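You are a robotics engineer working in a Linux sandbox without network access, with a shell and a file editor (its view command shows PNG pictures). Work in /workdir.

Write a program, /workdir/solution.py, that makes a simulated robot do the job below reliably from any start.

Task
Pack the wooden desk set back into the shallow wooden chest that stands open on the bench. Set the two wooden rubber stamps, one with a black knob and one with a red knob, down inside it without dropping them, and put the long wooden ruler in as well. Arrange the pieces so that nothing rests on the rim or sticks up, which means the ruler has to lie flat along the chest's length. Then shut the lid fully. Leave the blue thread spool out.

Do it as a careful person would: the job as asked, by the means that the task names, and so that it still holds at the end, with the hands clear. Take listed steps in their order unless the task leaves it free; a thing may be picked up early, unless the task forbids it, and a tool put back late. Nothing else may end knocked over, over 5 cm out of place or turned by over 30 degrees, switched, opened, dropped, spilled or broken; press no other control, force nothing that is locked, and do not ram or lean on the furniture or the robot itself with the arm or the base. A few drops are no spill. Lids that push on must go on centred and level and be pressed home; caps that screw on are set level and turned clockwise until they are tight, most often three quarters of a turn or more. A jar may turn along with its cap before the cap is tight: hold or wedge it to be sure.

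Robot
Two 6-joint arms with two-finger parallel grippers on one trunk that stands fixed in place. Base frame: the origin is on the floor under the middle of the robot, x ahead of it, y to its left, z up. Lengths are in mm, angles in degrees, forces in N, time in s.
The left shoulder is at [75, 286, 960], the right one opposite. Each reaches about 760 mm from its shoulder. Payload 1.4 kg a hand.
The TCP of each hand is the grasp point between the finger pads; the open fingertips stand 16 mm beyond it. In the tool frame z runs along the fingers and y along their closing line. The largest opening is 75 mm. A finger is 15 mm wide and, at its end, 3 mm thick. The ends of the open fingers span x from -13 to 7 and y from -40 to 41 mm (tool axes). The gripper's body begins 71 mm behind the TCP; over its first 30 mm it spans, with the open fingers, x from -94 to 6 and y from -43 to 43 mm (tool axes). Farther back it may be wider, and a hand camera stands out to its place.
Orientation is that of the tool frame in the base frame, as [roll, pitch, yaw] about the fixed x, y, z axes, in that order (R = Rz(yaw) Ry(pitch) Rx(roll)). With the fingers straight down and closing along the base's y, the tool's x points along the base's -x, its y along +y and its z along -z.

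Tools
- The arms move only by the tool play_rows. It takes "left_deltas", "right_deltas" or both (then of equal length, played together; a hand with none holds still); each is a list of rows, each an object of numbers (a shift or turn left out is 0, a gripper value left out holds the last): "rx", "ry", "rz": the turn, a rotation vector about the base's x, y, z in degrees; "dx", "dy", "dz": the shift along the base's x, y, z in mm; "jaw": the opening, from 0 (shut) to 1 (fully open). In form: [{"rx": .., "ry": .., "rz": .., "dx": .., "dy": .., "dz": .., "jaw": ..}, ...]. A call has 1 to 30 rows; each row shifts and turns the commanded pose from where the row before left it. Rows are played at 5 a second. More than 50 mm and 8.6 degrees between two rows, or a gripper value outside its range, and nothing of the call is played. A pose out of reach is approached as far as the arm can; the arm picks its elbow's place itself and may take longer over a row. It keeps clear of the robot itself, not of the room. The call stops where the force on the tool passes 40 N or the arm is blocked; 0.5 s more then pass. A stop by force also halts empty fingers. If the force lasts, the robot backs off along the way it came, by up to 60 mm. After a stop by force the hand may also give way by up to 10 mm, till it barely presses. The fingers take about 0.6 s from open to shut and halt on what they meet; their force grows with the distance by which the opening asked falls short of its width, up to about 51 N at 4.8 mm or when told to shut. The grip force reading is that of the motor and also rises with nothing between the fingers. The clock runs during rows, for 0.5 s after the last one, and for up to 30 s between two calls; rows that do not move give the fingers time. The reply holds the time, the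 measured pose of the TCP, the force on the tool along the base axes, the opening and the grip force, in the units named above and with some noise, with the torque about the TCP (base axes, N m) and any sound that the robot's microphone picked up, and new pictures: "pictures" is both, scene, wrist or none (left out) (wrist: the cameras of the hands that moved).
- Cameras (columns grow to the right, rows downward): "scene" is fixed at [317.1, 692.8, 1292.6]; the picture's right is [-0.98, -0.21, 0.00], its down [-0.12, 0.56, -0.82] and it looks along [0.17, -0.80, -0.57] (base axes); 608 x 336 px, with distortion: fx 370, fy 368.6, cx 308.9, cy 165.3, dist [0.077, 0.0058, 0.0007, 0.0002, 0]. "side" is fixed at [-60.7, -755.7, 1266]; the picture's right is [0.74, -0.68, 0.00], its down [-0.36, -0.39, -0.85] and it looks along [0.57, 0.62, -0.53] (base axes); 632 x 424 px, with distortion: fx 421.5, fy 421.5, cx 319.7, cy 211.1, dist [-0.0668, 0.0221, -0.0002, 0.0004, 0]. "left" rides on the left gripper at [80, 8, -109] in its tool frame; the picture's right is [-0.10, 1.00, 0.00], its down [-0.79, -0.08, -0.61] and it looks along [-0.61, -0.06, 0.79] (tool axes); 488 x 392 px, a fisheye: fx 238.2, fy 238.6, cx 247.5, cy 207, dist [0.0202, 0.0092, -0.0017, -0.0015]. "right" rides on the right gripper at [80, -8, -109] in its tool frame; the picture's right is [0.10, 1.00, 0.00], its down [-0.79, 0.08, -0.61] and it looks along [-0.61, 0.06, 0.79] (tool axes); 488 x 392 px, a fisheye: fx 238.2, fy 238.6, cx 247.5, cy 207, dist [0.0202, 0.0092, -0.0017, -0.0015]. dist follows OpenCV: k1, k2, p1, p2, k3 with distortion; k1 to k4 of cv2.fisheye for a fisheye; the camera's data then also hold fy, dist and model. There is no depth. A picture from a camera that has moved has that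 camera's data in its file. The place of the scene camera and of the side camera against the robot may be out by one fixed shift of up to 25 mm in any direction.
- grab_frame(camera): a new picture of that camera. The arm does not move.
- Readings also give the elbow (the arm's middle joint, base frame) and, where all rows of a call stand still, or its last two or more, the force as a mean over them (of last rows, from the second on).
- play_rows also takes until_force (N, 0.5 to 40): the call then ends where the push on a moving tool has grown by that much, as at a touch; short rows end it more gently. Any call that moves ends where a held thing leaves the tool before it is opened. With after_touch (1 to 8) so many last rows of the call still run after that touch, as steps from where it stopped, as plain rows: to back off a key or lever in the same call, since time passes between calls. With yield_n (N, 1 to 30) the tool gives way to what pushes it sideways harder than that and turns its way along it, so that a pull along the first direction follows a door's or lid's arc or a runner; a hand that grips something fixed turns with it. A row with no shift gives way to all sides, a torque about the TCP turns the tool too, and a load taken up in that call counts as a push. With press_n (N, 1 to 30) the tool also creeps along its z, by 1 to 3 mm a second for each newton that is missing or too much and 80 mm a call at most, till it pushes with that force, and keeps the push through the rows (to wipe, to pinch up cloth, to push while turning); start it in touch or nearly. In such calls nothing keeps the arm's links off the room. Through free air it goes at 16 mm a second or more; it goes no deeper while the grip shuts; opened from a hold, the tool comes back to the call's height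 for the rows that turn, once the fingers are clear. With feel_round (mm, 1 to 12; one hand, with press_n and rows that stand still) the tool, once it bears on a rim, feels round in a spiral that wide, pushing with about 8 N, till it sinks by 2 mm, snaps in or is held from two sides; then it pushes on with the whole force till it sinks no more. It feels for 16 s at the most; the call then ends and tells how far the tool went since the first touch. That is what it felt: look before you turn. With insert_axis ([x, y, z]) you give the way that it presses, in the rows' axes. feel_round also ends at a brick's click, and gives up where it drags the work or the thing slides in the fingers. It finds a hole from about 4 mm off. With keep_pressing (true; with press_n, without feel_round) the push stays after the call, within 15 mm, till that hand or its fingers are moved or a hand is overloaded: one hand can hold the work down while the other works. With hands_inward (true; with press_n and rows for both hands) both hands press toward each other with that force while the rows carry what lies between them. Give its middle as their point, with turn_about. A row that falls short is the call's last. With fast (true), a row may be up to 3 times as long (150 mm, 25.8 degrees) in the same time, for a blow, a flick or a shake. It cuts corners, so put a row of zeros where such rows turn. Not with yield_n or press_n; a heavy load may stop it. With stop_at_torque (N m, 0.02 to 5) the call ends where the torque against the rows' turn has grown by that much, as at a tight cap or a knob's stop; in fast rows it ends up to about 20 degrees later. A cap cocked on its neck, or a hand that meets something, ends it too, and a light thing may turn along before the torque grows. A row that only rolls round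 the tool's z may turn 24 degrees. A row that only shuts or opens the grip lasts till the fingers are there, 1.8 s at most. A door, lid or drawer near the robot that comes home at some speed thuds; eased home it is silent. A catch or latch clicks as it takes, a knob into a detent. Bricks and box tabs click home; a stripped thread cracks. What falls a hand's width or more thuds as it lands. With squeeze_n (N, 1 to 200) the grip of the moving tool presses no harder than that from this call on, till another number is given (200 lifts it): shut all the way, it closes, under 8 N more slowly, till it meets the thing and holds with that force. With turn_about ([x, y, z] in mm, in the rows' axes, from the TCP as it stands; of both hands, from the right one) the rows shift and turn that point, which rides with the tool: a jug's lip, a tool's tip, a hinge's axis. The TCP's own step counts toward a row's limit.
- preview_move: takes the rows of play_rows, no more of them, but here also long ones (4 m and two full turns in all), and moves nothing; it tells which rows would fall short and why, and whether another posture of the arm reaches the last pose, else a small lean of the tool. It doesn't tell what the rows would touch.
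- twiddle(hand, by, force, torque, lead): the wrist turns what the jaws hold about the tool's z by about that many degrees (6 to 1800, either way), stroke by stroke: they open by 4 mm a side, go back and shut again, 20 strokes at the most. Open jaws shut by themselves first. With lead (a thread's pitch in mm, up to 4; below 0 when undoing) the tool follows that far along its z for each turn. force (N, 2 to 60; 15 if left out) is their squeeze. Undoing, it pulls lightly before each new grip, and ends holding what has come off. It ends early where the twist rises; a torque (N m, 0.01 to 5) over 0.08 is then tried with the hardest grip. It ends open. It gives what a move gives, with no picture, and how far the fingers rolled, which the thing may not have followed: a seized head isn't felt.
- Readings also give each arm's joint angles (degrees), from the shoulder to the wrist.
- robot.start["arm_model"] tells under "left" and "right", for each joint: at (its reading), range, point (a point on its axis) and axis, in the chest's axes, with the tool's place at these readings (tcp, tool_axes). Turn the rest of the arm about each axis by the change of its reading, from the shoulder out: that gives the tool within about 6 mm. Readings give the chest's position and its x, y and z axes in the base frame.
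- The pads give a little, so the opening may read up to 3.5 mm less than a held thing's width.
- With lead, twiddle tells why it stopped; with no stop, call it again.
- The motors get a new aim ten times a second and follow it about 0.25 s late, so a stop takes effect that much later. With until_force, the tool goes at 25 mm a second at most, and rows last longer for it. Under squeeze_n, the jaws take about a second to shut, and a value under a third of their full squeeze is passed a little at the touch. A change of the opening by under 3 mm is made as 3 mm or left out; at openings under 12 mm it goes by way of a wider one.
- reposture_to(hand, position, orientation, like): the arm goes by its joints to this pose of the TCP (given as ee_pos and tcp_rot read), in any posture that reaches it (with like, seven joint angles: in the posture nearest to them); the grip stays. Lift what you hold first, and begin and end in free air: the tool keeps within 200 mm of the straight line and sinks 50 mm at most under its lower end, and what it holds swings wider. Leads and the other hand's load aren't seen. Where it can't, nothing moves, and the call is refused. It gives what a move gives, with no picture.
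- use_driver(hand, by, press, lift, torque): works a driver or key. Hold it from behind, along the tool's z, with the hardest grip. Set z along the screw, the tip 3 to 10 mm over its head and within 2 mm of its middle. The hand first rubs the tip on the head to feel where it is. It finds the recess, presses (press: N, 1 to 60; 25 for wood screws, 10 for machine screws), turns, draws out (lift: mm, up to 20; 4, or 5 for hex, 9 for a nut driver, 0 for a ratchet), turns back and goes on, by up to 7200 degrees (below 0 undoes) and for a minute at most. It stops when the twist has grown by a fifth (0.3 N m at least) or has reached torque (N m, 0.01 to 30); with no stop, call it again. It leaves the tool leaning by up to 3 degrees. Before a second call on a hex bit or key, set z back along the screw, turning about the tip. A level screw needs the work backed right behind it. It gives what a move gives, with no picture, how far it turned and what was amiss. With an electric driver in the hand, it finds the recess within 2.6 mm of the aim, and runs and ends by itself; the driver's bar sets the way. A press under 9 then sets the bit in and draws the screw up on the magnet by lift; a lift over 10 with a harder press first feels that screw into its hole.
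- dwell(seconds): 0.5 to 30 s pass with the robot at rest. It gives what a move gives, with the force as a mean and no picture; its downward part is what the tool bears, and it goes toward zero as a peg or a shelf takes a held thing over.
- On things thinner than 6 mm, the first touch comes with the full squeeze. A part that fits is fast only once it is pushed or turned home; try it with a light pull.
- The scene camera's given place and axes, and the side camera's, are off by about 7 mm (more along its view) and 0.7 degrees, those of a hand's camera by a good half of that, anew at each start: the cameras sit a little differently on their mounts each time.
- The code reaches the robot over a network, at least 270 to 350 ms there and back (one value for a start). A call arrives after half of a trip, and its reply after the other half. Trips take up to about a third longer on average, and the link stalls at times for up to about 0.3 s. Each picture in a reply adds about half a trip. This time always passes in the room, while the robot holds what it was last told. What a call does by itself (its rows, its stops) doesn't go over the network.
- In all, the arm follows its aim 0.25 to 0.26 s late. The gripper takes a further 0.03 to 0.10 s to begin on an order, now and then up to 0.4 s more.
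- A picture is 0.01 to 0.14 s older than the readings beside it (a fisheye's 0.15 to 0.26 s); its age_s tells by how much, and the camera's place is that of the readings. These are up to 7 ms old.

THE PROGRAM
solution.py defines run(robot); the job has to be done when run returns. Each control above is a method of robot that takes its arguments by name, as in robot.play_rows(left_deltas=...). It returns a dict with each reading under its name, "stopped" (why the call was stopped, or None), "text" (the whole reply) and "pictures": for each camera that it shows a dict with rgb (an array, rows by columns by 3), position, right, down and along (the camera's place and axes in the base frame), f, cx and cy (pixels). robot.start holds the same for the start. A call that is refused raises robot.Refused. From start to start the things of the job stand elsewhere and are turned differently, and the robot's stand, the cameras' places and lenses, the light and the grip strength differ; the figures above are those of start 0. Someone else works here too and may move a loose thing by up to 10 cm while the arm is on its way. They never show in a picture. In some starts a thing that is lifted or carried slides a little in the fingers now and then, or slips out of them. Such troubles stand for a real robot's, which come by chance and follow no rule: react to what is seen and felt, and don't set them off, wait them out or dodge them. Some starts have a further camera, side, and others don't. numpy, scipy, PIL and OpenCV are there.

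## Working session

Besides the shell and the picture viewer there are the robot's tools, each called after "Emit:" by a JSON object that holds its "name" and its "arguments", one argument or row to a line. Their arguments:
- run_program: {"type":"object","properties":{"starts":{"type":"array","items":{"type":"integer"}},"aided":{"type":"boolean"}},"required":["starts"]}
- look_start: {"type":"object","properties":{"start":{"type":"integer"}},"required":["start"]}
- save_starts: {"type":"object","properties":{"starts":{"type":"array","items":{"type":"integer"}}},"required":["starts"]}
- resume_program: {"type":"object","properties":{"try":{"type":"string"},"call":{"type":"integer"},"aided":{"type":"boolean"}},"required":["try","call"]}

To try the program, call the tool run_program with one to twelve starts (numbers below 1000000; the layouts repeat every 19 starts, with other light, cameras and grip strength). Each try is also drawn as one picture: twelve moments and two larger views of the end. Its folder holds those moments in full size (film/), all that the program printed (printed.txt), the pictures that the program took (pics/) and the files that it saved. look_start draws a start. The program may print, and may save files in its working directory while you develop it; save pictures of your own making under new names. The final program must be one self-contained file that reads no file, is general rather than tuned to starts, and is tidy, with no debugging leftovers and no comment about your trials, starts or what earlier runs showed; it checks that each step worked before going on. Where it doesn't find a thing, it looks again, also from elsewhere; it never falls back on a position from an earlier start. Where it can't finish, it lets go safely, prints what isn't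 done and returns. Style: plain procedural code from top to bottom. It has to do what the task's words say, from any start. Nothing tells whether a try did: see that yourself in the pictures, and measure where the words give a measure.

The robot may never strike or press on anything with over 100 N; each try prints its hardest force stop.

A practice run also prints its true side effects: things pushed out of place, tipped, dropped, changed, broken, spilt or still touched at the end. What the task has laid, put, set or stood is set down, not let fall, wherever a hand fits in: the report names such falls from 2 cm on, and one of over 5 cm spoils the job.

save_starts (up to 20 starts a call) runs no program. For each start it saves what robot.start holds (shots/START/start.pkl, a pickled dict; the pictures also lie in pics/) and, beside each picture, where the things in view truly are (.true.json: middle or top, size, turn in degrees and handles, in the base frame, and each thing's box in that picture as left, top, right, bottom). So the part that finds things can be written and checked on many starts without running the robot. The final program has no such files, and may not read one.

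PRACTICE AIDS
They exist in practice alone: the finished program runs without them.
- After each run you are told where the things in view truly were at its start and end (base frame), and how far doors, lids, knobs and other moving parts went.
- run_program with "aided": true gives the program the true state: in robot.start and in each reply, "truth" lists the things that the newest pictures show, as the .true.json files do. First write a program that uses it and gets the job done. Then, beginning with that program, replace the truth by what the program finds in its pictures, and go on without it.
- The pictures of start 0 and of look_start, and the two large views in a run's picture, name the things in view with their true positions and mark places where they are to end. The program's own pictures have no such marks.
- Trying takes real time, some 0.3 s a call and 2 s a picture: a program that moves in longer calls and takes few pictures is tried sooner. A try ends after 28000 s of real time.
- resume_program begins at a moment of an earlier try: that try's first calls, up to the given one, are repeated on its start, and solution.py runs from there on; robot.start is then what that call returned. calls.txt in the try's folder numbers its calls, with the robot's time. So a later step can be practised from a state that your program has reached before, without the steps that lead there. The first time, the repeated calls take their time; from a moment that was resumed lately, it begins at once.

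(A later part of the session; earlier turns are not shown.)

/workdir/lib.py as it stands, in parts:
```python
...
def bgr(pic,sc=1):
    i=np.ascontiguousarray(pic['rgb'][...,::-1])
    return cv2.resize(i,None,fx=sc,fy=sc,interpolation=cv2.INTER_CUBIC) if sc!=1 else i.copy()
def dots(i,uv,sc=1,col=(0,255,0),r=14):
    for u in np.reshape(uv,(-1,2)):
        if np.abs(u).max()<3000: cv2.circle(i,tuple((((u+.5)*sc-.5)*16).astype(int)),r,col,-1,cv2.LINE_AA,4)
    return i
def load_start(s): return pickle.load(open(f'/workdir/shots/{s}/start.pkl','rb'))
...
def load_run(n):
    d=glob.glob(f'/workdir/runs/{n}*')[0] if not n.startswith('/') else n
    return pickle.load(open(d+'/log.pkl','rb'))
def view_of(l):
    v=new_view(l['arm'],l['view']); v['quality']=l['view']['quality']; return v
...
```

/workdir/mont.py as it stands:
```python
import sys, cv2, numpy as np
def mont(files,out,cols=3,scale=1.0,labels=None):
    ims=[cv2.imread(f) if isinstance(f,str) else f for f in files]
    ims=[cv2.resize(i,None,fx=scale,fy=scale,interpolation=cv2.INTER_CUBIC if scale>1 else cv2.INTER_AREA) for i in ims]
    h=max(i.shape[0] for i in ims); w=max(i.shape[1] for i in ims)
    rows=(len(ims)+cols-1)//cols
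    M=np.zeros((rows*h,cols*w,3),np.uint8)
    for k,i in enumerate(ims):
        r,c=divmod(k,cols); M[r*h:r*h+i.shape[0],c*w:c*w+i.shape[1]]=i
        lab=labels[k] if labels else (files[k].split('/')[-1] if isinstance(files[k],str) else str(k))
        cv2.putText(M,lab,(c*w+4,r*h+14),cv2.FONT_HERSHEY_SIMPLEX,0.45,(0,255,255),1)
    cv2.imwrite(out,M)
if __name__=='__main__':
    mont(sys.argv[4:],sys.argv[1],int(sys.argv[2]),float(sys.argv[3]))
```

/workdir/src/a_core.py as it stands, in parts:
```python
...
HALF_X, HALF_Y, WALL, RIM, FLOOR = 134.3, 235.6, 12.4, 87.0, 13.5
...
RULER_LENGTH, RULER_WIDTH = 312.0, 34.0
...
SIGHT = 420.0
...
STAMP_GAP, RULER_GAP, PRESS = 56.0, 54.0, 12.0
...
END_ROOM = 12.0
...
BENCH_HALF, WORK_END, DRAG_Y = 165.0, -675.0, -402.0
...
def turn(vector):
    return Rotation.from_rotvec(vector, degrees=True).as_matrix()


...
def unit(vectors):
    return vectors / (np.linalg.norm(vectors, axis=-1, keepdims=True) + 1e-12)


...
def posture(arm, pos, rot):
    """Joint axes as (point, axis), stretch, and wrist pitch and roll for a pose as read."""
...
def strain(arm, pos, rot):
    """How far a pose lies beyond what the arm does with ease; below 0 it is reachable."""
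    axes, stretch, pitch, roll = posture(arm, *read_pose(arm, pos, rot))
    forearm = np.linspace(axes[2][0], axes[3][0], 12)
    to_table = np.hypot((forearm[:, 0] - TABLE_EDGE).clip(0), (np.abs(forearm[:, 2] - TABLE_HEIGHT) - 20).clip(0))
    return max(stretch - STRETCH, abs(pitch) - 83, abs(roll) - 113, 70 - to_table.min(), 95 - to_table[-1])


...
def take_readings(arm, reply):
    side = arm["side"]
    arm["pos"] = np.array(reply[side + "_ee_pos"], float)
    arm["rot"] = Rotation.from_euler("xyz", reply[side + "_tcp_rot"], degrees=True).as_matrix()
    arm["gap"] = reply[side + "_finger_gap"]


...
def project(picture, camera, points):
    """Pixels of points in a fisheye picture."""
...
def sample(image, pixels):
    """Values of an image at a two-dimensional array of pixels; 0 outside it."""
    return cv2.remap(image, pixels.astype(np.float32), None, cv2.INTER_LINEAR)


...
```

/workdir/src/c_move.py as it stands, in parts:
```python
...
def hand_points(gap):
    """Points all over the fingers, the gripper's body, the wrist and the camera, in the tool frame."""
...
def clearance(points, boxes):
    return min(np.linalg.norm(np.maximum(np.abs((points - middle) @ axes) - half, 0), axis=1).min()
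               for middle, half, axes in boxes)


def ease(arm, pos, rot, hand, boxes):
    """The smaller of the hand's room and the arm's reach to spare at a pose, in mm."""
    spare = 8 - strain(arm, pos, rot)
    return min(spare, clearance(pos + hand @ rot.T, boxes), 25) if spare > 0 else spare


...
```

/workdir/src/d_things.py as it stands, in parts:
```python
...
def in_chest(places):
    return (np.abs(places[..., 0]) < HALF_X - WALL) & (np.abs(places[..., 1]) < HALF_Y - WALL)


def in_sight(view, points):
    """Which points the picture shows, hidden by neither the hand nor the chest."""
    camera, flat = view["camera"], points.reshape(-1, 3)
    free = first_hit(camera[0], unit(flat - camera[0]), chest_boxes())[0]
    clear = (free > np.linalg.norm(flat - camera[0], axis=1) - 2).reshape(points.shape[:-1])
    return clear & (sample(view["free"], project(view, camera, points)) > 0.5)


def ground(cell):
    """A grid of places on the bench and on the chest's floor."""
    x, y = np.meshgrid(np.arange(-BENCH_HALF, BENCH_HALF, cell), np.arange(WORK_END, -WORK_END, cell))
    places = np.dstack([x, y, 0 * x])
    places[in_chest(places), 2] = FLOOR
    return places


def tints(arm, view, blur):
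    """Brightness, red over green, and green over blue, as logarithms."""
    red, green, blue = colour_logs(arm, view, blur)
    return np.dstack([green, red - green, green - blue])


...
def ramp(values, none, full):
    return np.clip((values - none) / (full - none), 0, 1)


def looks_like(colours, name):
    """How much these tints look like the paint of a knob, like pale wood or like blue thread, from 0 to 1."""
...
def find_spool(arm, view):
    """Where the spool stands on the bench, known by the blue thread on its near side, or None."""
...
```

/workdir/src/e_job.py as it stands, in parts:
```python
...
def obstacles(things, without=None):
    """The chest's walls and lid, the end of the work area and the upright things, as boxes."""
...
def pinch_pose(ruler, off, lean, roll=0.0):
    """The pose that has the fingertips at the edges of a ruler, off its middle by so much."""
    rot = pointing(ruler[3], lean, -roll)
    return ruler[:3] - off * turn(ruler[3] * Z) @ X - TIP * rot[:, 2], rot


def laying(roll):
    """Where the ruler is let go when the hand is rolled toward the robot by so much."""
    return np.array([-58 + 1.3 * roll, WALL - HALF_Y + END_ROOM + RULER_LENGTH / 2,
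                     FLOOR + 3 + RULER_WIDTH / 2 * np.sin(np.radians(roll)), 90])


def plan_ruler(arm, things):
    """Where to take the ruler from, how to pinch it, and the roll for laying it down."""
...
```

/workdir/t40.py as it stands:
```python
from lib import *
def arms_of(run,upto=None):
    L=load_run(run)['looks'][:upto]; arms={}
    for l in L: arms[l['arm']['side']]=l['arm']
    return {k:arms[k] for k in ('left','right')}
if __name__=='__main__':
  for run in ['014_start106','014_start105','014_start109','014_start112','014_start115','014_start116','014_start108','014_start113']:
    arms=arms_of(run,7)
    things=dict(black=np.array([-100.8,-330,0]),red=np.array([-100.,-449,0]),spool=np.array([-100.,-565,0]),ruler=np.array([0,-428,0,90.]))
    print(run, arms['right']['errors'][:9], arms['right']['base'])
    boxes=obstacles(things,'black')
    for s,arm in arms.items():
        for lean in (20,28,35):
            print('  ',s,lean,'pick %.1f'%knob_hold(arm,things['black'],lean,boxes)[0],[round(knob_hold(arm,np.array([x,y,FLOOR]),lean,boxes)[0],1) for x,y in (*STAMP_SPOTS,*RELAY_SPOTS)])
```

```bash
cd /workdir && cat > t41.py <<'E'
from t40 import *
def report(arm,things):
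    hand, boxes, ruler = hand_points(RULER_GAP), obstacles(things), things["ruler"]
    narrow = hand_points(RULER_WIDTH + 10)
    for off, lean in ((40, 5), (60, 10), (80, 15), (100, 20),(120,25)):
        put=[round(float(ease(arm, *pinch_pose(laying(roll), off, lean, roll), narrow, boxes))) for roll in range(0, 41, 5)]
        pick=[round(float(ease(arm, *pinch_pose(np.array([x,DRAG_Y,-PRESS,90]), off, lean), hand, boxes))) for x in range(-70,1,10)]
        pick2=[round(float(ease(arm, *pinch_pose(np.array([x,DRAG_Y,-PRESS,80]), off, lean), hand, boxes))) for x in range(-70,1,10)]
        print('   ',off,lean,'put',put,'pick90',pick,'pick80',pick2)
for run in ['014_start106','014_start105','014_start115','014_start108','014_start113','014_start107']:
    arms=arms_of(run,None if run!='014_start105' else 30)
    things=dict(black=np.array([55,70,13.5]),red=np.array([55,160,13.5]),spool=np.array([-100.,-565,0]),ruler=np.array([0,-428,0,90.]))
    print(run, arms['right']['errors'][:9])
    report(arms['right'],things)
    try: print(plan_ruler(arms['right'],things))
    except Unfinished as e: print(e)
L=load_run('014_start108')['looks']
for i,l in enumerate(L):
    v=view_of(l); print(i,l['arm']['side'],find_spool(l['arm'],v),'%.2f'%v.get('dbg',0))
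E
python3 t41.py
```

```text
014_start106 [   0.1    0.1    0.1   -6.6   -0.5    0.7 -570.  -196.1 -450.4]
    40 5 put [-132, -121, -110, -101, -94, -87, -81, -77, -75] pick90 [10, 2, -6, -15, -23, -32, -41, -49] pick80 [13, 5, -4, -12, -21, -29, -38, -47]
    60 10 put [-105, -93, -83, -74, -66, -59, -54, -50, -48] pick90 [16, 7, -1, -10, -18, -27, -36, -45] pick80 [25, 16, 8, -1, -9, -18, -26, -35]
    80 15 put [-80, -68, -58, -49, -41, -34, -29, -26, -25] pick90 [17, 9, 0, -8, -17, -26, -35, -43] pick80 [25, 24, 16, 7, -1, -10, -19, -27]
    100 20 put [-58, -46, -36, -27, -19, -12, -8, -5, -4] pick90 [14, 6, -3, -11, -20, -29, -37, -46] pick80 [20, 20, 19, 11, 2, -6, -15, -23]
    120 25 put [-39, -27, -17, -8, 0, 0, 0, 0, 0] pick90 [0, -1, -10, -18, -27, -35, -44, -53] pick80 [0, 0, 0, 0, 0, -6, -15, -23]
the ruler cannot be brought into the chest
014_start105 [   0.1    0.1    0.5   -0.2   -0.2   -0.3 -535.3 -189.3 -452.3]
    40 5 put [-103, -93, -83, -75, -67, -61, -56, -52, -50] pick90 [25, 25, 24, 16, 7, -1, -9, -18] pick80 [25, 25, 25, 18, 10, 2, -6, -15]
    60 10 put [-76, -65, -55, -46, -38, -32, -28, -24, -23] pick90 [25, 25, 25, 21, 12, 4, -4, -13] pick80 [25, 25, 25, 25, 21, 13, 4, -4]
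    80 15 put [-50, -39, -29, -20, -13, -7, -3, 0, 0] pick90 [25, 25, 25, 21, 13, 4, -4, -12] pick80 [25, 25, 25, 25, 25, 20, 11, 3]
    100 20 put [-28, -16, -6, 2, 9, 12, 10, 7, 8] pick90 [17, 17, 17, 17, 9, 1, -7, -16] pick80 [20, 20, 20, 20, 20, 20, 14, 6]
    120 25 put [-8, 3, 3, 3, 1, 0, 0, 0, 0] pick90 [0, 0, 0, 0, 0, -6, -15, -23] pick80 [0, 0, 0, 0, 0, 0, 0, 0]
(array([ -10., -402.,    0.,   80.]), 100, 20, 25)
014_start115 [   0.9   -0.     0.7    4.3    1.     4.  -516.  -192.1 -458.4]
    40 5 put [-90, -80, -71, -62, -55, -49, -44, -41, -39] pick90 [25, 25, 25, 25, 25, 18, 10, 1] pick80 [25, 25, 25, 25, 25, 20, 12, 4]
    60 10 put [-62, -51, -41, -33, -26, -20, -15, -12, -11] pick90 [25, 25, 25, 25, 25, 23, 15, 6] pick80 [25, 25, 25, 25, 25, 25, 23, 15]
    80 15 put [-36, -25, -15, -6, 0, 6, 7, 2, 0] pick90 [25, 25, 25, 25, 25, 24, 15, 7] pick80 [25, 25, 25, 25, 25, 25, 25, 22]
    100 20 put [-12, -2, 8, 15, 13, 12, 10, 7, 8] pick90 [17, 17, 17, 17, 18, 21, 12, 4] pick80 [20, 20, 20, 20, 20, 20, 20, 20]
    120 25 put [6, 5, 3, 3, 1, 0, 0, 0, 0] pick90 [0, 0, 0, 0, 0, 0, 0, -3] pick80 [0, 0, 0, 0, 0, 0, 0, 0]
(array([ -20., -402.,    0.,   90.]), 100, 20, 15)
014_start108 [  -0.1    0.     0.1   -1.8   -0.7   -1.7 -546.2  -89.8 -452.5]
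    40 5 put [-51, -39, -29, -19, -11, -4, 1, 5, 6] pick90 [25, 25, 19, 11, 2, -6, -15, -24] pick80 [25, 25, 22, 13, 5, -4, -12, -21]
    60 10 put [-28, -16, -5, 4, 13, 12, 10, 5, 0] pick90 [24, 24, 16, 7, -1, -10, -18, -27] pick80 [25, 25, 25, 17, 8, 0, -9, -17]
    80 15 put [-9, 4, 15, 14, 13, 12, 7, 2, 0] pick90 [19, 17, 8, 0, -8, -17, -25, -34] pick80 [25, 25, 24, 15, 7, -1, -9, -18]
    100 20 put [8, 16, 15, 15, 13, 12, 10, 7, 8] pick90 [13, 5, -3, -11, -20, -28, -36, -45] pick80 [20, 20, 18, 10, 2, -6, -14, -22]
    120 25 put [6, 5, 3, 3, 1, 0, 0, 0, 0] pick90 [-4, -11, -19, -27, -35, -43, -51, -59] pick80 [0, 0, 0, 0, -7, -15, -23, -31]
(array([ -50., -402.,    0.,   90.]), 60, 10, 20)
014_start113 [   0.4    0.1    0.6    2.     1.5    1.9 -526.5  -86.6 -452.7]
    40 5 put [-35, -23, -13, -4, 4, 10, 14, 12, 8] pick90 [25, 25, 25, 25, 18, 10, 1, -7] pick80 [25, 25, 25, 25, 21, 12, 4, -4]
    60 10 put [-12, 0, 10, 14, 13, 12, 10, 5, 0] pick90 [20, 20, 20, 20, 15, 6, -2, -10] pick80 [25, 25, 25, 25, 24, 15, 7, -1]
    80 15 put [8, 16, 15, 14, 13, 12, 7, 2, 0] pick90 [14, 15, 15, 15, 7, -1, -9, -18] pick80 [24, 25, 25, 25, 22, 14, 6, -2]
    100 20 put [16, 16, 15, 15, 13, 12, 10, 7, 8] pick90 [9, 9, 10, 3, -5, -13, -21, -29] pick80 [19, 19, 20, 20, 16, 8, 1, -7]
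    120 25 put [6, 5, 3, 3, 1, 0, 0, 0, 0] pick90 [0, 0, -5, -13, -20, -28, -36, -44] pick80 [0, 0, 0, 0, 0, -1, -9, -16]
(array([ -20., -402.,    0.,   80.]), 80, 15, 5)
014_start107 [  -0.1   -0.2    0.3   -1.1   -0.1    0.5 -441.3  -86.9 -454.1]
    40 5 put [17, 17, 16, 14, 13, 12, 14, 12, 8] pick90 [25, 25, 25, 25, 25, 25, 25, 25] pick80 [25, 25, 25, 25, 25, 25, 25, 25]
    60 10 put [17, 16, 16, 14, 13, 12, 10, 5, 0] pick90 [19, 19, 19, 20, 20, 20, 21, 21] pick80 [25, 25, 25, 25, 25, 25, 25, 25]
    80 15 put [17, 16, 15, 14, 13, 12, 7, 2, 0] pick90 [12, 13, 13, 14, 14, 15, 15, 15] pick80 [22, 22, 23, 23, 24, 24, 25, 25]
    100 20 put [16, 16, 15, 15, 13, 12, 10, 7, 8] pick90 [6, 6, 7, 7, 8, 9, 9, 10] pick80 [15, 16, 16, 17, 18, 18, 19, 19]
    120 25 put [6, 5, 3, 3, 1, 0, 0, 0, 0] pick90 [-1, 0, 0, 0, 0, 0, 0, 0] pick80 [0, 0, 0, 0, 0, 0, 0, 0]
(array([   0., -428.,    0.,   90.]), 40, 5, 0)
0 left None 0.00
1 left None 0.00
2 left None 0.07
3 right None 0.00
4 right None 0.00
5 right None 0.00
6 right [-102. -564.   -0.] 0.34
7 right [-102. -561.   -0.] 0.77
8 right [ -27. -309.   -0.] 0.35
9 right [  -9. -306.   -0.] 0.28
10 right None 0.02
11 right None 0.07
12 left None 0.02
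13 left None 0.02
14 left [-108. -477.   -0.] 0.24
15 left None 0.00
16 left None 0.04
17 right None 0.00
18 right None 0.00
19 right None 0.01
20 right None 0.11
21 right None 0.05
22 left None 0.01
23 left None 0.01
24 left [-114. -480.   -0.] 0.32
25 left None 0.02
26 left None 0.02
```

```bash
cd /workdir && cat > t42.py <<'E'
from lib import *
L=load_run('014_start108')['looks']; ims=[]
idx=[6,7,8,9,14,24]
for i in idx:
    l=L[i]; v=view_of(l); p=find_spool(l['arm'],v); im=bgr(v,1.2)
    if p is not None: dots(im,project(v,v['camera'],p+np.array([[0,0,0],[0,0,45.]])),1.2,(0,255,0),40)
    ims.append(im)
mont(ims,'v/m.png',3,labels=[str(i) for i in idx])
E
python3 t42.py
```

```text
(no output)
```

View /workdir/v/m.png

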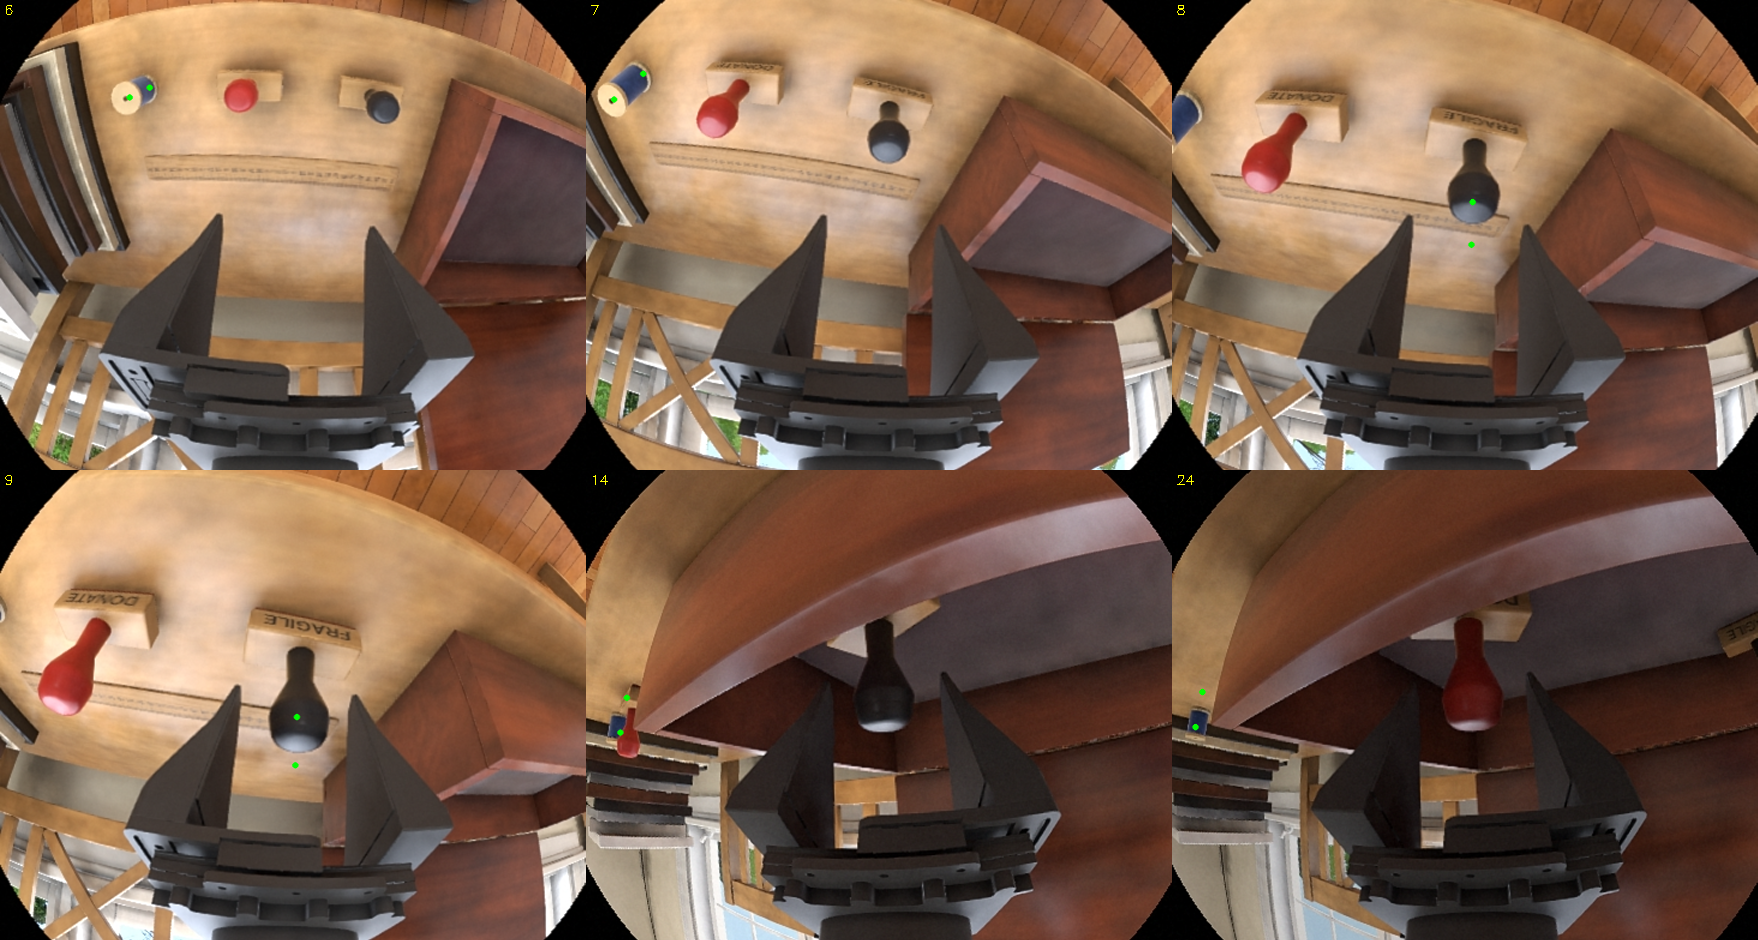

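```bash
cd /workdir && cat > t43.py <<'E'
from lib import *
from multiprocessing import Pool
def spool2(arm, view):
    camera, places = view["camera"], ground(3)
    near = (np.linalg.norm(places - camera[0], axis=2) < SIGHT) & (unit(places - camera[0])[..., 2] < -0.5)
    places = places[near & in_sight(view, places + 22 * Z) & ~in_chest(places)][:30000]
    if not len(places):
        return None,0
    colours = tints(arm, view, 0.7)
    toward = unit((camera[0] - places) * [1, 1, 0])
    thread = np.stack([places + height * Z + 14 * toward @ turn(angle * Z)
                       for height in (7, 15, 23, 31, 37) for angle in (-50, -25, 0, 25, 50)], 1)
    top = places[:, None] + [48 * Z + 10 * turn(angle * Z) @ X for angle in range(0, 360, 45)]
    blue = ramp(sample(colours, project(view, camera, thread))[...,1:].sum(-1),-0.3,-0.6).mean(1)
    pale = looks_like(sample(colours, project(view, camera, top)), "pale").mean(1)
    s=blue*pale**2
    return places[s.argmax()],s.max()
def f(run):
    L=load_run(run)['looks']; out=[]
    for i,l in enumerate(L):
        v=view_of(l); p,s=spool2(l['arm'],v)
        if p is not None and s>0.04: out.append((i,round(float(s),2),tuple((p[:2]-[-100,-565]).round().astype(int).tolist())))
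    return run[-8:],out
if __name__=='__main__':
    runs=sorted(glob.glob('/workdir/runs/01[234]_*'))
    with Pool(4) as P:
        for r,o in P.map(f,runs): print(r,*o)
E
nproc; time python3 t43.py
```

```text
2
2_start0 (6, 0.05, (4, 7)) (7, 0.12, (76, 256)) (8, 0.08, (94, 259)) (12, 0.54, (-2, 1)) (13, 0.71, (1, -5)) (14, 0.74, (-2, -2)) (23, 0.19, (16, 10)) (25, 0.5, (-2, 1)) (27, 0.24, (7, 4))
_start12 (6, 0.09, (-8, -2)) (7, 0.65, (1, -5)) (12, 0.6, (-2, 1)) (13, 0.68, (1, -2)) (14, 0.72, (-5, 4)) (17, 0.08, (1, 4)) (18, 0.16, (4, -8)) (19, 0.37, (7, 4))
2_start2 (6, 0.14, (-5, -2)) (17, 0.42, (-5, -5)) (18, 0.69, (4, -8)) (19, 0.83, (1, -5)) (27, 0.07, (7, 4)) (28, 0.28, (16, 4)) (30, 0.56, (1, 1)) (31, 0.36, (1, -8)) (32, 0.63, (-2, -2))
2_start5 (6, 0.09, (-8, -5)) (7, 0.64, (1, -5)) (8, 0.21, (4, 16)) (12, 0.71, (4, -11)) (13, 0.73, (-2, -5)) (14, 0.05, (-17, 52)) (17, 0.06, (1, 4)) (18, 0.11, (4, 1)) (19, 0.3, (10, 4))
2_start6 (6, 0.13, (1, -2)) (7, 0.71, (-2, 1)) (8, 0.66, (-8, 10)) (12, 0.72, (4, -8)) (13, 0.73, (1, -2)) (14, 0.13, (-11, 31)) (17, 0.11, (1, 1)) (18, 0.16, (4, 1)) (19, 0.3, (10, 7))
2_start7 (6, 0.13, (1, -2)) (12, 0.67, (-2, -2)) (13, 0.76, (1, -5)) (14, 0.49, (-11, 7)) (17, 0.12, (1, 1)) (18, 0.25, (1, -5)) (19, 0.56, (7, -2)) (20, 0.04, (-2, -5)) (22, 0.19, (1, -2))
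start101 (6, 0.15, (1, -2)) (7, 0.71, (4, -11)) (8, 0.48, (-11, 19)) (12, 0.71, (-2, -2)) (13, 0.8, (4, -11)) (14, 0.11, (-11, 34)) (17, 0.22, (1, -5)) (18, 0.37, (7, 4)) (25, 0.26, (7, 10)) (26, 0.17, (4, -11)) (27, 0.26, (7, 7))
start102 (6, 0.11, (1, -2)) (12, 0.54, (1, -8)) (13, 0.67, (1, -8)) (14, 0.63, (-5, 4)) (17, 0.23, (1, -11)) (18, 0.67, (-5, -5))
start103 (6, 0.17, (-2, -5)) (12, 0.43, (-2, 1)) (13, 0.64, (1, -5)) (14, 0.7, (-5, 1)) (22, 0.3, (16, 7)) (24, 0.59, (4, -2)) (25, 0.06, (1, 1)) (26, 0.39, (-2, -5))
start104 (7, 0.04, (79, 259)) (8, 0.08, (91, 256)) (12, 0.47, (-2, -2)) (13, 0.72, (1, -5)) (14, 0.69, (1, -5)) (22, 0.09, (16, 19)) (24, 0.49, (1, 1)) (25, 0.07, (4, 1)) (26, 0.42, (1, -8)) (28, 0.12, (-2, -2)) (29, 0.39, (1, -2))
start105 (6, 0.14, (-2, 1)) (7, 0.15, (67, 274)) (8, 0.07, (76, 277)) (10, 0.07, (130, 292)) (11, 0.06, (145, 307)) (25, 0.59, (1, -2)) (26, 0.72, (4, -5)) (27, 0.78, (-5, 1)) (28, 0.06, (106, 292)) (35, 0.17, (19, 10)) (37, 0.45, (1, 1)) (38, 0.48, (7, 4)) (39, 0.05, (-2, 43)) (40, 0.49, (1, 1)) (41, 0.33, (-2, -5)) (42, 0.61, (-2, -2)) (44, 0.23, (1, -2)) (45, 0.61, (-2, 1))
start106 (6, 0.11, (-5, -2))
start107 (7, 0.64, (4, -8)) (12, 0.68, (-2, 1)) (13, 0.78, (-2, -5)) (14, 0.11, (-17, 43)) (17, 0.06, (4, 1)) (18, 0.35, (4, -2))
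start108 (6, 0.13, (-2, 1)) (7, 0.68, (-2, 4)) (8, 0.13, (79, 259)) (9, 0.07, (109, 265))
start109 (6, 0.05, (-8, -5)) (22, 0.15, (4, 7)) (30, 0.21, (10, 10)) (31, 0.04, (13, 25)) (32, 0.24, (4, -8)) (33, 0.22, (-2, -8)) (34, 0.57, (-2, -2))
start110 (6, 0.16, (-2, -2)) (12, 0.8, (-2, -5)) (13, 0.78, (-5, 1)) (14, 0.04, (-11, 58)) (17, 0.19, (-2, -5)) (18, 0.32, (10, 4))
start111 (6, 0.13, (-5, 1)) (7, 0.06, (55, 259)) (12, 0.8, (-2, -5)) (13, 0.81, (-5, -8)) (17, 0.17, (-2, -2)) (18, 0.38, (7, 1))
start112 (1, 0.06, (193, 970)) (2, 0.37, (196, 832)) (6, 0.08, (1, 1)) (7, 0.04, (64, 271)) (17, 0.62, (1, -5)) (18, 0.75, (1, -5)) (19, 0.77, (-2, -2)) (29, 0.2, (16, -5)) (30, 0.35, (1, -5)) (31, 0.63, (4, -5))
start113 (6, 0.13, (-2, -2)) (12, 0.41, (-2, -2)) (13, 0.7, (1, -8)) (14, 0.72, (-2, -2)) (22, 0.14, (19, 7)) (24, 0.39, (1, 1)) (25, 0.13, (1, -8)) (26, 0.43, (-2, -2))
start114 (7, 0.05, (79, 253)) (12, 0.53, (-2, -2)) (13, 0.69, (1, -5)) (14, 0.71, (1, -5)) (15, 0.73, (1, -5)) (23, 0.05, (16, 19)) (25, 0.4, (1, 1)) (27, 0.15, (4, 10))
start115 (6, 0.08, (-2, -8)) (23, 0.34, (-5, -2)) (24, 0.62, (1, -5)) (25, 0.7, (-5, 1)) (35, 0.11, (19, 1)) (36, 0.57, (1, -5)) (37, 0.8, (4, -5)) (38, 0.12, (-2, -5)) (39, 0.43, (4, -8)) (40, 0.76, (1, -5))
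start116 (24, 0.52, (-2, -2)) (25, 0.71, (4, -8)) (26, 0.85, (1, -5)) (27, 0.89, (1, -5)) (35, 0.1, (16, 13)) (37, 0.39, (4, 1)) (38, 0.28, (1, -2)) (39, 0.69, (-2, -2)) (40, 0.68, (-2, -2))
real	0m19.081s
user	0m35.086s
sys	0m2.001s
```

```bash
cd /workdir && cat > t44.py <<'E'
from t40 import *
arm=arms_of('014_start106')['right']
things=dict(black=np.array([55,70,13.5]),red=np.array([55,160,13.5]),spool=np.array([-100.,-565,0]),ruler=np.array([0,-428,0,90.]))
boxes=obstacles(things); narrow=hand_points(RULER_WIDTH+10); hand=hand_points(RULER_GAP)
for off in (80,90,100,110,120):
  for lean in (20,25,30,35,40,45):
    best=[]
    for heading in (90,82):
      res=[]
      for roll in range(0,41,5):
        for x in range(-90,0,6):
            z=FLOOR+3+17*np.sin(np.radians(roll))
            along=turn(heading*Z)@X
            end=np.array([x,WALL-HALF_Y+END_ROOM,z]); mid=end+along*156
            pos,rot=pinch_pose(np.r_[mid,heading],off,lean,roll)
            sp=8-strain(arm,pos,rot)
            if sp<-20: continue
            c=clearance(pos+narrow@rot.T,boxes)
            res.append((min(sp,c+ (c>=8)*10),round(sp),round(c),roll,x))
      best.append(max(res)[1:] if res else None)
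    pick=[round(float(ease(arm,*pinch_pose(np.array([x,y,-PRESS,90]),off,lean),hand,boxes))) for x,y in ((-50,-402),(-60,-402),(-70,-402))]
    print(off,lean,best,pick)
E
time python3 t44.py
```

```text
80 20 [(33, 0, 40, -90), (18, 0, 40, -90)] [-1, 7, 16]
80 25 [(41, 0, 40, -90), (28, 0, 40, -90)] [-4, 5, 13]
80 30 [(1, 2, 35, -18), (36, 0, 40, -90)] [-8, 0, 8]
80 35 [(4, 5, 30, -24), (3, 5, 25, -42)] [-15, -6, 2]
80 40 [(7, 3, 25, -36), (5, 5, 20, -48)] [-23, -15, -6]
80 45 [(51, 0, 35, -90), (4, 4, 15, -54)] [-33, -24, -17]
90 20 [(39, 0, 40, -90), (25, 0, 40, -90)] [-2, 7, 15]
90 25 [(1, 2, 35, -18), (35, 0, 40, -90)] [-5, 3, 12]
90 30 [(4, 5, 30, -24), (4, 2, 30, -36)] [-10, -2, 7]
90 35 [(5, 5, 25, -30), (6, 5, 30, -30)] [-17, -9, 0]
90 40 [(2, 2, 15, -48), (6, 5, 20, -42)] [-25, -17, -9]
90 45 [(53, 0, 30, -90), (10, 0, 15, -54)] [-36, -28, -20]
100 20 [(45, 0, 40, -90), (32, 0, 40, -90)] [-3, 6, 14]
100 25 [(3, 5, 30, -24), (2, 3, 30, -36)] [-6, 2, 10]
100 30 [(5, 6, 25, -30), (6, 5, 30, -30)] [-12, -4, 4]
100 35 [(2, 2, 15, -48), (7, 7, 20, -42)] [-19, -11, -3]
100 40 [(58, 0, 30, -90), (12, 2, 15, -54)] [-28, -20, -12]
100 45 [(55, 0, 30, -90), (53, 0, 30, -90)] [-39, -31, -23]
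110 20 [(5, 2, 40, -12), (0, 0, 35, -30)] [-4, 5, 8]
110 25 [(8, 4, 30, -24), (5, 5, 30, -30)] [-8, 0, 2]
110 30 [(9, 2, 20, -42), (10, 7, 25, -36)] [-14, -6, 0]
110 35 [(61, 0, 30, -90), (7, 2, 15, -48)] [-22, -13, -5]
110 40 [(59, 0, 30, -84), (57, 0, 30, -90)] [-31, -23, -15]
110 45 [(57, 0, 25, -90), (57, 0, 25, -90)] [-42, -34, -26]
120 20 [(6, 4, 30, -24), (3, 2, 35, -24)] [-5, 0, 0]
120 25 [(7, 1, 20, -42), (8, 7, 25, -36)] [-10, -1, 0]
120 30 [(62, 0, 30, -90), (11, 2, 20, -42)] [-16, -8, 0]
120 35 [(62, 0, 30, -84), (60, 0, 30, -90)] [-24, -16, -8]
120 40 [(61, 0, 25, -90), (61, 0, 25, -90)] [-34, -26, -18]
120 45 [(59, 0, 25, -90), (57, 0, 25, -84)] [-45, -38, -30]
real	0m9.705s
user	0m9.858s
sys	0m0.048s
```

```bash
cd /workdir && cat > t45.py <<'E'
from lib import *
s=load_start(0); print(s['arm_model']['right']['range'], s['arm_model']['right']['at'])
rows=[]
for run in sorted(glob.glob('/workdir/runs/01[234]_*')):
    D=load_run(run); arms={}
    for l in D['looks']: arms[l['arm']['side']]=l['arm']
    for n,(name,k,r) in enumerate(D['log']):
        for side in ('left','right'):
            if side+'_deltas' in k:
                a=dict(arms[side]); take_readings(a,r); _,st,pi,ro=posture(a,a['pos'],a['rot'])
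                rows.append((round(st,1),run[-8:],n+1,side,r[side+'_joint angles'],[l for l in r['text'].split('\n') if 'allow' in l or 'short' in l][:1]))
rows.sort(reverse=True)
for r in rows[:25]: print(r)
print([ (r[0]) for r in rows if r[5]][:60])
E
python3 t45.py | cut -c1-330
```

```text
[[-148.0, 173.0], [-88.0, 118.0], [0.0, 0.0], [2.0, 175.0], [-88.0, 88.0], [2.0, 178.0], [-118.0, 118.0]] [11.13, 6.29, 0.0, 98.38, 75.1, 89.61, 11.19]
(np.float64(506.0), '2_start2', 129, 'right', [-6.7, 107.9, 0.0, 36.2, 38.0, 67.9, -92.4], ["right joints allow a turn about the tool's z of: [10.0, -20.0]"])
(np.float64(506.0), '2_start2', 128, 'right', [-6.7, 107.9, 0.0, 36.2, 38.0, 67.9, -92.4], ["right joints allow a turn about the tool's z of: [10.0, -20.0]"])
(np.float64(505.9), '2_start2', 127, 'right', [-6.7, 107.7, 0.0, 36.7, 38.8, 68.0, -92.9], ["right joints allow a turn about the tool's z of: [10.0, -20.0]"])
(np.float64(505.5), 'start116', 176, 'right', [-5.6, 107.4, 0.0, 37.3, 36.6, 68.0, -91.9], ["right joints allow a turn about the tool's z of: [10.0, -20.0]"])
(np.float64(505.5), 'start116', 175, 'right', [-5.6, 107.4, 0.0, 37.3, 36.6, 68.0, -91.9], ["right joints allow a turn about the tool's z of: [10.0, -20.0]"])
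(np.float64(505.2), 'start116', 174, 'right', [-5.6, 107.2, 0.0, 37.6, 38.3, 68.1, -91.8], ["right joints allow a turn about the tool's z of: [10.0, -20.0]"])
(np.float64(504.9), 'start113', 40, 'right', [24.8, 102.8, 0.0, 37.7, 1.9, 98.7, 12.0], ["right joints allow a turn about the tool's z of: [100.0, -130.0]"])
(np.float64(504.4), 'start101', 111, 'right', [-19.2, 107.0, 0.0, 38.5, 36.4, 82.7, -107.3], ["right joints allow a turn about the tool's z of: [20.0, -10.0]"])
(np.float64(504.3), 'start113', 41, 'right', [24.8, 103.5, 0.0, 38.5, 1.4, 98.1, 12.2], ["right joints allow a turn about the tool's z of: [100.0, -130.0]"])
(np.float64(503.9), 'start101', 113, 'right', [-19.1, 106.9, 0.0, 38.9, 35.9, 83.1, -107.2], ["right joints allow a turn about the tool's z of: [20.0, -10.0]"])
(np.float64(503.9), 'start101', 112, 'right', [-19.1, 106.9, 0.0, 38.9, 35.9, 83.0, -107.2], ["right joints allow a turn about the tool's z of: [20.0, -10.0]"])
(np.float64(503.8), 'start114', 38, 'right', [22.5, 102.2, 0.0, 38.6, 3.0, 88.3, 0.3], ["right joints allow a turn about the tool's z of: [120.0, -120.0]"])
(np.float64(503.8), 'start114', 37, 'right', [22.6, 102.3, 0.0, 38.6, 3.0, 88.3, 0.3], ["right joints allow a turn about the tool's z of: [120.0, -120.0]"])
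(np.float64(502.7), 'start113', 39, 'right', [24.8, 101.5, 0.0, 40.2, 1.3, 98.4, 12.0], ["right joints allow a turn about the tool's z of: [100.0, -130.0]"])
(np.float64(501.8), 'start115', 217, 'left', [6.2, 81.5, 0.0, 40.8, 48.9, 90.5, 2.2], ["left joints allow a turn about the tool's z of: [120.0, -120.0]"])
(np.float64(501.4), 'start115', 176, 'right', [-5.6, 105.0, 0.0, 41.4, 30.2, 69.3, -102.5], ["right joints allow a turn about the tool's z of: [20.0, -10.0]"])
(np.float64(501.4), 'start109', 157, 'right', [-5.1, 105.5, 0.0, 41.6, 32.1, 69.6, -98.5], ["right joints allow a turn about the tool's z of: [20.0, -10.0]"])
(np.float64(501.3), 'start115', 177, 'right', [-5.6, 105.0, 0.0, 41.3, 30.0, 69.3, -102.5], ["right joints allow a turn about the tool's z of: [20.0, -10.0]"])
(np.float64(501.3), 'start114', 127, 'right', [41.2, 107.1, 0.0, 41.1, 2.7, 104.9, -53.0], ["right joints allow a turn about the tool's z of: [170.0, -60.0]"])
(np.float64(501.3), 'start114', 126, 'right', [41.1, 107.3, 0.0, 41.1, 3.1, 104.4, -52.9], ["right joints allow a turn about the tool's z of: [170.0, -60.0]"])
(np.float64(501.3), 'start109', 158, 'right', [-5.0, 105.5, 0.0, 41.6, 32.1, 69.6, -98.5], ["right joints allow a turn about the tool's z of: [20.0, -10.0]"])
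(np.float64(501.2), 'start113', 115, 'right', [-9.6, 105.4, 0.0, 41.8, 32.2, 78.7, -101.5], ["right joints allow a turn about the tool's z of: [20.0, -10.0]"])
(np.float64(501.1), 'start113', 114, 'right', [-9.6, 105.4, 0.0, 41.8, 32.2, 78.7, -101.5], ["right joints allow a turn about the tool's z of: [20.0, -10.0]"])
(np.float64(501.0), 'start116', 187, 'right', [38.7, 106.5, 0.0, 41.7, -1.1, 87.4, -54.8], ["right joints allow a turn about the tool's z of: [180.0, -60.0]"])
(np.float64(501.0), 'start115', 175, 'right', [-5.6, 105.0, 0.0, 41.4, 30.2, 69.3, -102.5], ["right joints allow a turn about the tool's z of: [20.0, -10.0]"])
[np.float64(506.0), np.float64(506.0), np.float64(505.9), np.float64(505.5), np.float64(505.5), np.float64(505.2), np.float64(504.9), np.float64(504.4), np.float64(504.3), np.float64(503.9), np.float64(503.9), np.float64(503.8), np.float64(503.8), np.float64(502.7), np.float64(501.8), np.float64(501.4), np.float64(501.4), np.flo
```

```bash
cd /workdir && sed -n 30,75p runs/014_start112/trace.txt | cut -c1-200; cat > t46.py <<'E'
from lib import *
# stamp offset from the tool while held
for run in sorted(glob.glob('/workdir/runs/01[234]_*')):
    D=load_run(run); out=[]; cur=None
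    for n,(name,k,r) in enumerate(D['log']):
        for side in ('left','right'):
            if side+'_deltas' in k:
                gap=r[side+'_finger_gap']; pos=np.array(r[side+'_ee_pos']); R=Rotation.from_euler('xyz',r[side+'_tcp_rot'],degrees=True).as_matrix()
                th=[e for e in r.get('truth',[]) if e['name'] in('rubber stamp','ruler') and np.linalg.norm(np.array(e['centre'])-pos)<(60 if e['name']!='ruler' else 130) and ((e['name']=='ruler')==(gap>30.5))]
                if 24<gap<35 and th:
                    e=th[0]; o=(np.array(e['centre'])-pos)@R
                    if cur is None: cur=[e['name'][:3],n+1,o,o,o,e['tilt'],gap,gap]; out.append(cur)
                    cur[3]=np.minimum(cur[3],o); cur[4]=np.maximum(cur[4],o); cur[5]=max(cur[5],e['tilt']); cur[6]=min(cur[6],gap)
                elif gap>36 or gap<20: cur=None
    print(run[-8:],*['%s@%d %s t%d g%.1f |'%(c[0],c[1],(c[4]-c[3]).round().astype(int),c[5],c[7]-c[6]) for c in out])
E
python3 t46.py
```

```text
[16 32.3] find_ruler right 1.38/0.59 None -> [  -1.  -431.3    0.    90.3] 
[16 32.3] plan_stamp   black -> (right,R,[ -50.  -140.    13.5],R) 
[18 37.8]     go [-101.  -331.4  175. ] True calls 1 err [3.7 0.3 1.8] [ 0.4 -0.1 -0.6]
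[19 39.0]     go [-101.  -331.4  151.1] True calls 1 err [-5.4 -2.5 -0.3] [-0.4  0.1  0.1]
[20 40.0]   look#7 right [-106.6 -334.9  153.5] q 0.71 inn [-0.3 -1.1  2.7] gap 56.1 bl(-100,-325,0 y-90 t0) re(-100,-445,0 y-90 t0) ru(0,-425,0 y-90 t0) lid 92.0
[20 40.0] find_stamp right 0.70/0.63 black [-101.  -331.4    1.1] -> [-102.6 -327.8    1.5] 
[22 42.6]     go [-102.6 -327.8  153.5] True calls 2 err [0.9 0.7 0.5] [ 0.1 -0.1  0.3]
[26 47.2]     go [-102.6 -327.8   96.5] True calls 4 err [-0.4 -0.3 -0.8] [-0.1 -0.   0. ]
[27 48.2]   look#8 right [-103.  -328.2   96.2] q 0.68 inn [ 0.1 -0.1  0.4] gap 56.1 bl(-100,-325,0 y-90 t0) re(-100,-445,0 y-90 t0) ru(0,-425,0 y-90 t0) lid 92.0
[27 48.2] find_stamp right 0.72/0.66 black [-102.6 -327.8    1.5] -> [-101.4 -326.8    1.4] 
[27 48.2]     go [-101.4 -326.8   96.2] True calls 0 err [-1.6 -1.4  0. ] [-0.1 -0.1  0. ]
[29 51.1]     go [-101.4 -326.8   61.4] True calls 2 err [0.6 0.5 0.9] [-0.  -0.2  0. ]
[30 52.1]   look#9 right [-100.5 -326.2   62.2] q 0.66 inn [ 0.3  0.1 -0.1] gap 56.1 bl(-100,-325,0 y-90 t0) re(-100,-445,0 y-90 t0) ru(0,-425,0 y-90 t0) lid 92.0
[30 52.1] find_stamp right 0.77/0.70 black [-101.4 -326.8    1.4] -> [-101.6 -326.3    1.3] 
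[32 56.2] pick_stamp right  black R -> True at [ -99.2 -325.4   61.9] gap 27.9
[36 63.0]     go [ -50. -140.  175.] True calls 1 err [2.7 2.1 8.9] [ 0.7 -0.3  0.3]
[37 64.9]     go [ -50.  -140.   104.1] True calls 1 err [-1.1  0.6 -0.6] [-0.2  0.3  0. ]
[38 65.9]   look#10 right [ -50.2 -140.1  103.4] q 0.61 inn [ 0.9 -0.7 -0.1] gap 27.9 bl(-51,-142,38 y-88 t1) re(-100,-445,0 y-90 t0) ru(0,-425,0 y-90 t0) lid 92.0
[39 67.5]     go [ -50.  -140.    86.1] True calls 1 err [-0.3 -1.1 -0.5] [-0.5  0.1 -0.2]
[41 70.6] TILT black 15
[41 70.6] lower right 74.1 -> None at [ -34.8 -131.9   79.5] gap 27.9
[41 70.6] carry  right [ -50.  -140.    74.1] R ((0,0,30),(0,0,12)) -> None 
[44 75.6]   look#11 right [ -50.7 -144.3  162.5] q 0.65 inn [-0.  -0.5 -0.4] gap 56.1 bl(-46,-143,12 y-85 t0) re(-100,-445,0 y-90 t0) ru(0,-425,0 y-90 t0) lid 92.0
[44 75.6] find_stamp right 0.35/0.51 black [ -50.  -140.    13.5] -> [ -48.  -142.1   15.2] 
[44 75.6] plan_stamp   black -> (left,R,[55.  70.  13.5],R) 
[46 81.2]     go [-259.3 -517.9  525. ] True calls 1 err [-0.5  3.8  2.4] [ 0.4  0.5 -0.3]
[48 86.8]     go [ -48.  -142.1  175. ] True calls 1 err [1.9 2.  6.2] [-0.3 -0.3  0.6]
[49 87.8]     go [ -48.  -142.1  165.2] True calls 1 err [-0.2  1.1 -0.8] [0.1 0.  0.1]
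[50 88.8]   look#12 left [ -38.7 -138.4  162.2] q 0.81 inn [ 9.6  2.5 -2.2] gap 56.1 bl(-46,-143,12 y-85 t0) re(-100,-445,0 y-90 t0) ru(0,-425,0 y-90 t0) lid 92.0
[50 88.8] find_stamp left 0.38/0.57 black [ -48.  -142.1   15.2] -> [ -47.4 -144.5   16.4] 
[51 90.3]     go [ -47.4 -144.5  162.2] True calls 1 err [ 0.2  0.2 -3.9] [ 0.4 -0.2 -0.6]
[55 94.9]     go [ -47.4 -144.5  111.4] True calls 4 err [-0.3  0.1 -0.3] [0.1 0.2 0.1]
[56 95.9]   look#13 left [ -47.1 -144.3  110.2] q 0.71 inn [ 0.6  0.2 -0.9] gap 56.1 bl(-46,-143,12 y-85 t0) re(-100,-445,0 y-90 t0) ru(0,-425,0 y-90 t0) lid 92.0
[56 95.9] find_stamp left 0.42/0.63 black [ -47.4 -144.5   16.4] -> [ -48.4 -142.2   17.1] 
[56 95.9]     go [ -48.4 -142.2  110.2] True calls 0 err [ 1.4 -2.   0. ] [0.1 0.2 0. ]
[59 99.8]     go [ -48.4 -142.2   77.1] True calls 3 err [ 0.5 -0.7  0.1] [-0.3 -0.  -0.1]
[60 100.8]   look#14 left [ -48.  -143.4   76.9] q 0.59 inn [-0.  -0.5 -0.2] gap 56.1 bl(-46,-143,12 y-85 t0) re(-100,-445,0 y-90 t0) ru(0,-425,0 y-90 t0) lid 92.0
[60 100.8] find_stamp left 0.65/0.74 black [ -48.4 -142.2   17.1] -> [ -48.1 -141.6   15.6] 
[62 105.0] pick_stamp left  black R -> True at [ -47.4 -142.5   77. ] gap 27.9
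[66 111.7]     go [ 55.  70. 175.] True calls 1 err [ 3.5 -1.8 11.2] [ 0.  -1.1 -0.2]
[67 113.5]     go [ 55.   70.  104.9] True calls 1 err [-3.1  0.2 -0.9] [0.2 0.8 0.1]
[68 114.5]   look#15 left [ 51.8  70.3 104.1] q 0.74 inn [-0.1  0.1  0. ] gap 27.9 bl(54,69,41 y-59 t0) re(-100,-445,0 y-90 t0) ru(0,-425,0 y-90 t0) lid 92.0
[73 120.4]     go [55.  70.  86.9] True calls 5 err [-0.9  0.2 -1.2] [0.  0.4 0.1]
[75 123.4] lower left 74.9 -> None at [64.5 69.7 75.1] gap 27.9
[75 123.4] carry  left [55.  70.  74.9] R ((0,0,30),(0,0,12)) -> None 
[78 128.9]   look#16 left [ 58.5  70.  159.4] q 0.79 inn [-0.7 -0.3 -0.9] gap 55.4 bl(67,68,12 y-59 t0) re(-100,-445,0 y-90 t0) ru(0,-425,0 y-90 t0) lid 92.0
2_start0 rub@29 [4 3 2] t3 g0.0 | rub@52 [3 6 1] t3 g0.0 | rub@88 [2 7 1] t2 g0.0 | rul@125 [8 3 3] t6 g0.0 |
_start12 rub@27 [5 5 2] t3 g0.0 | rub@48 [7 2 2] t1 g0.0 | rul@69 [2 3 2] t1 g0.1 |
2_start2 rub@28 [3 3 2] t2 g0.0 | rub@50 [2 3 2] t3 g0.0 | rub@71 [3 4 2] t4 g0.0 | rub@94 [2 3 2] t2 g0.0 | rul@128 [5 3 4] t26 g0.0 |
2_start5 rub@27 [6 4 2] t3 g0.0 | rub@49 [6 6 1] t4 g0.0 | rul@72 [7 2 2] t1 g0.0 |
2_start6 rub@27 [4 5 2] t4 g0.0 | rub@47 [3 9 3] t4 g0.0 | rul@72 [9 5 3] t2 g0.0 |
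2_start7 rub@27 [2 6 2] t2 g0.0 | rub@48 [4 9 3] t5 g0.0 | rul@85 [7 7 1] t2 g0.0 |
start101 rub@27 [6 5 3] t11 g0.0 | rub@50 [2 8 4] t1 g0.0 | rul@112 [8 5 3] t2 g0.0 |
start102 rub@25 [5 6 3] t8 g0.0 | rub@50 [4 9 4] t1 g0.0 | rul@72 [7 8 2] t1 g0.0 |
start103 rub@26 [3 7 2] t1 g0.0 | rub@49 [ 5 14  1] t1 g0.0 | rub@78 [2 3 3] t2 g0.0 | rul@112 [19  3  8] t16 g0.0 |
start104 rub@27 [3 8 4] t1 g0.0 | rub@50 [ 6 18  4] t1 g0.0 | rub@77 [2 3 4] t2 g0.0 | rul@123 [28  5  6] t2 g0.1 |
start105 rub@25 [4 3 3] t7 g0.0 | rub@89 [1 4 1] t5 g0.0 | rub@112 [4 7 3] t1 g0.0 | rub@136 [2 4 2] t1 g0.0 | rul@197 [10  3  4] t26 g0.0 |
start106
start107 rub@26 [4 6 2] t2 g0.0 | rub@51 [6 5 3] t3 g0.0 | rul@73 [2 2 2] t1 g0.0 |
start108 rub@26 [6 2 3] t12 g0.2 | rub@51 [3 9 3] t2 g0.0 | rub@76 [2 5 1] t3 g0.0 | rub@102 [5 9 3] t1 g0.0 |
start109 rub@27 [4 8 4] t7 g0.0 | rub@69 [3 9 6] t1 g0.0 | rub@98 [ 9 16  3] t7 g0.0 | rub@122 [ 4 10  5] t2 g0.0 | rul@157 [27  4 12] t21 g0.0 |
start110 rub@26 [4 9 3] t1 g0.0 | rub@49 [11  8  2] t4 g0.0 | rul@70 [22 10  2] t1 g0.0 |
start111 rub@30 [ 6 14  4] t6 g0.4 | rub@53 [15  6  9] t3 g0.0 | rul@75 [24  5  7] t1 g0.0 |
start112 rub@31 [6 9 6] t15 g0.0 | rub@61 [3 6 2] t2 g0.0 | rub@89 [ 5 14  4] t1 g0.0 | rub@115 [2 6 1] t1 g0.0 | rul@154 [24  2 10] t21 g0.0 |
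start113 rub@30 [4 6 3] t7 g0.0 | rub@54 [ 3 13  1] t2 g0.0 | rub@77 [3 9 3] t1 g0.4 | rul@114 [18  4  5] t16 g0.0 |
start114 rub@28 [4 2 1] t2 g0.0 | rub@53 [2 6 1] t1 g0.0 | rub@82 [3 8 1] t2 g0.0 | rul@116 [8 2 3] t31 g0.0 |
start115 rub@29 [7 4 3] t1 g0.0 | rub@84 [ 4 10  2] t1 g0.0 | rub@107 [12 14  4] t1 g0.0 | rub@137 [3 8 2] t1 g0.0 | rul@189 [30  2 10] t16 g0.0 |
start116 rub@27 [5 2 5] t10 g0.0 | rub@82 [3 4 2] t1 g0.0 | rub@107 [3 2 2] t2 g0.0 | rub@130 [3 4 2] t3 g0.0 | rul@175 [3 3 4] t26 g0.0 |
```

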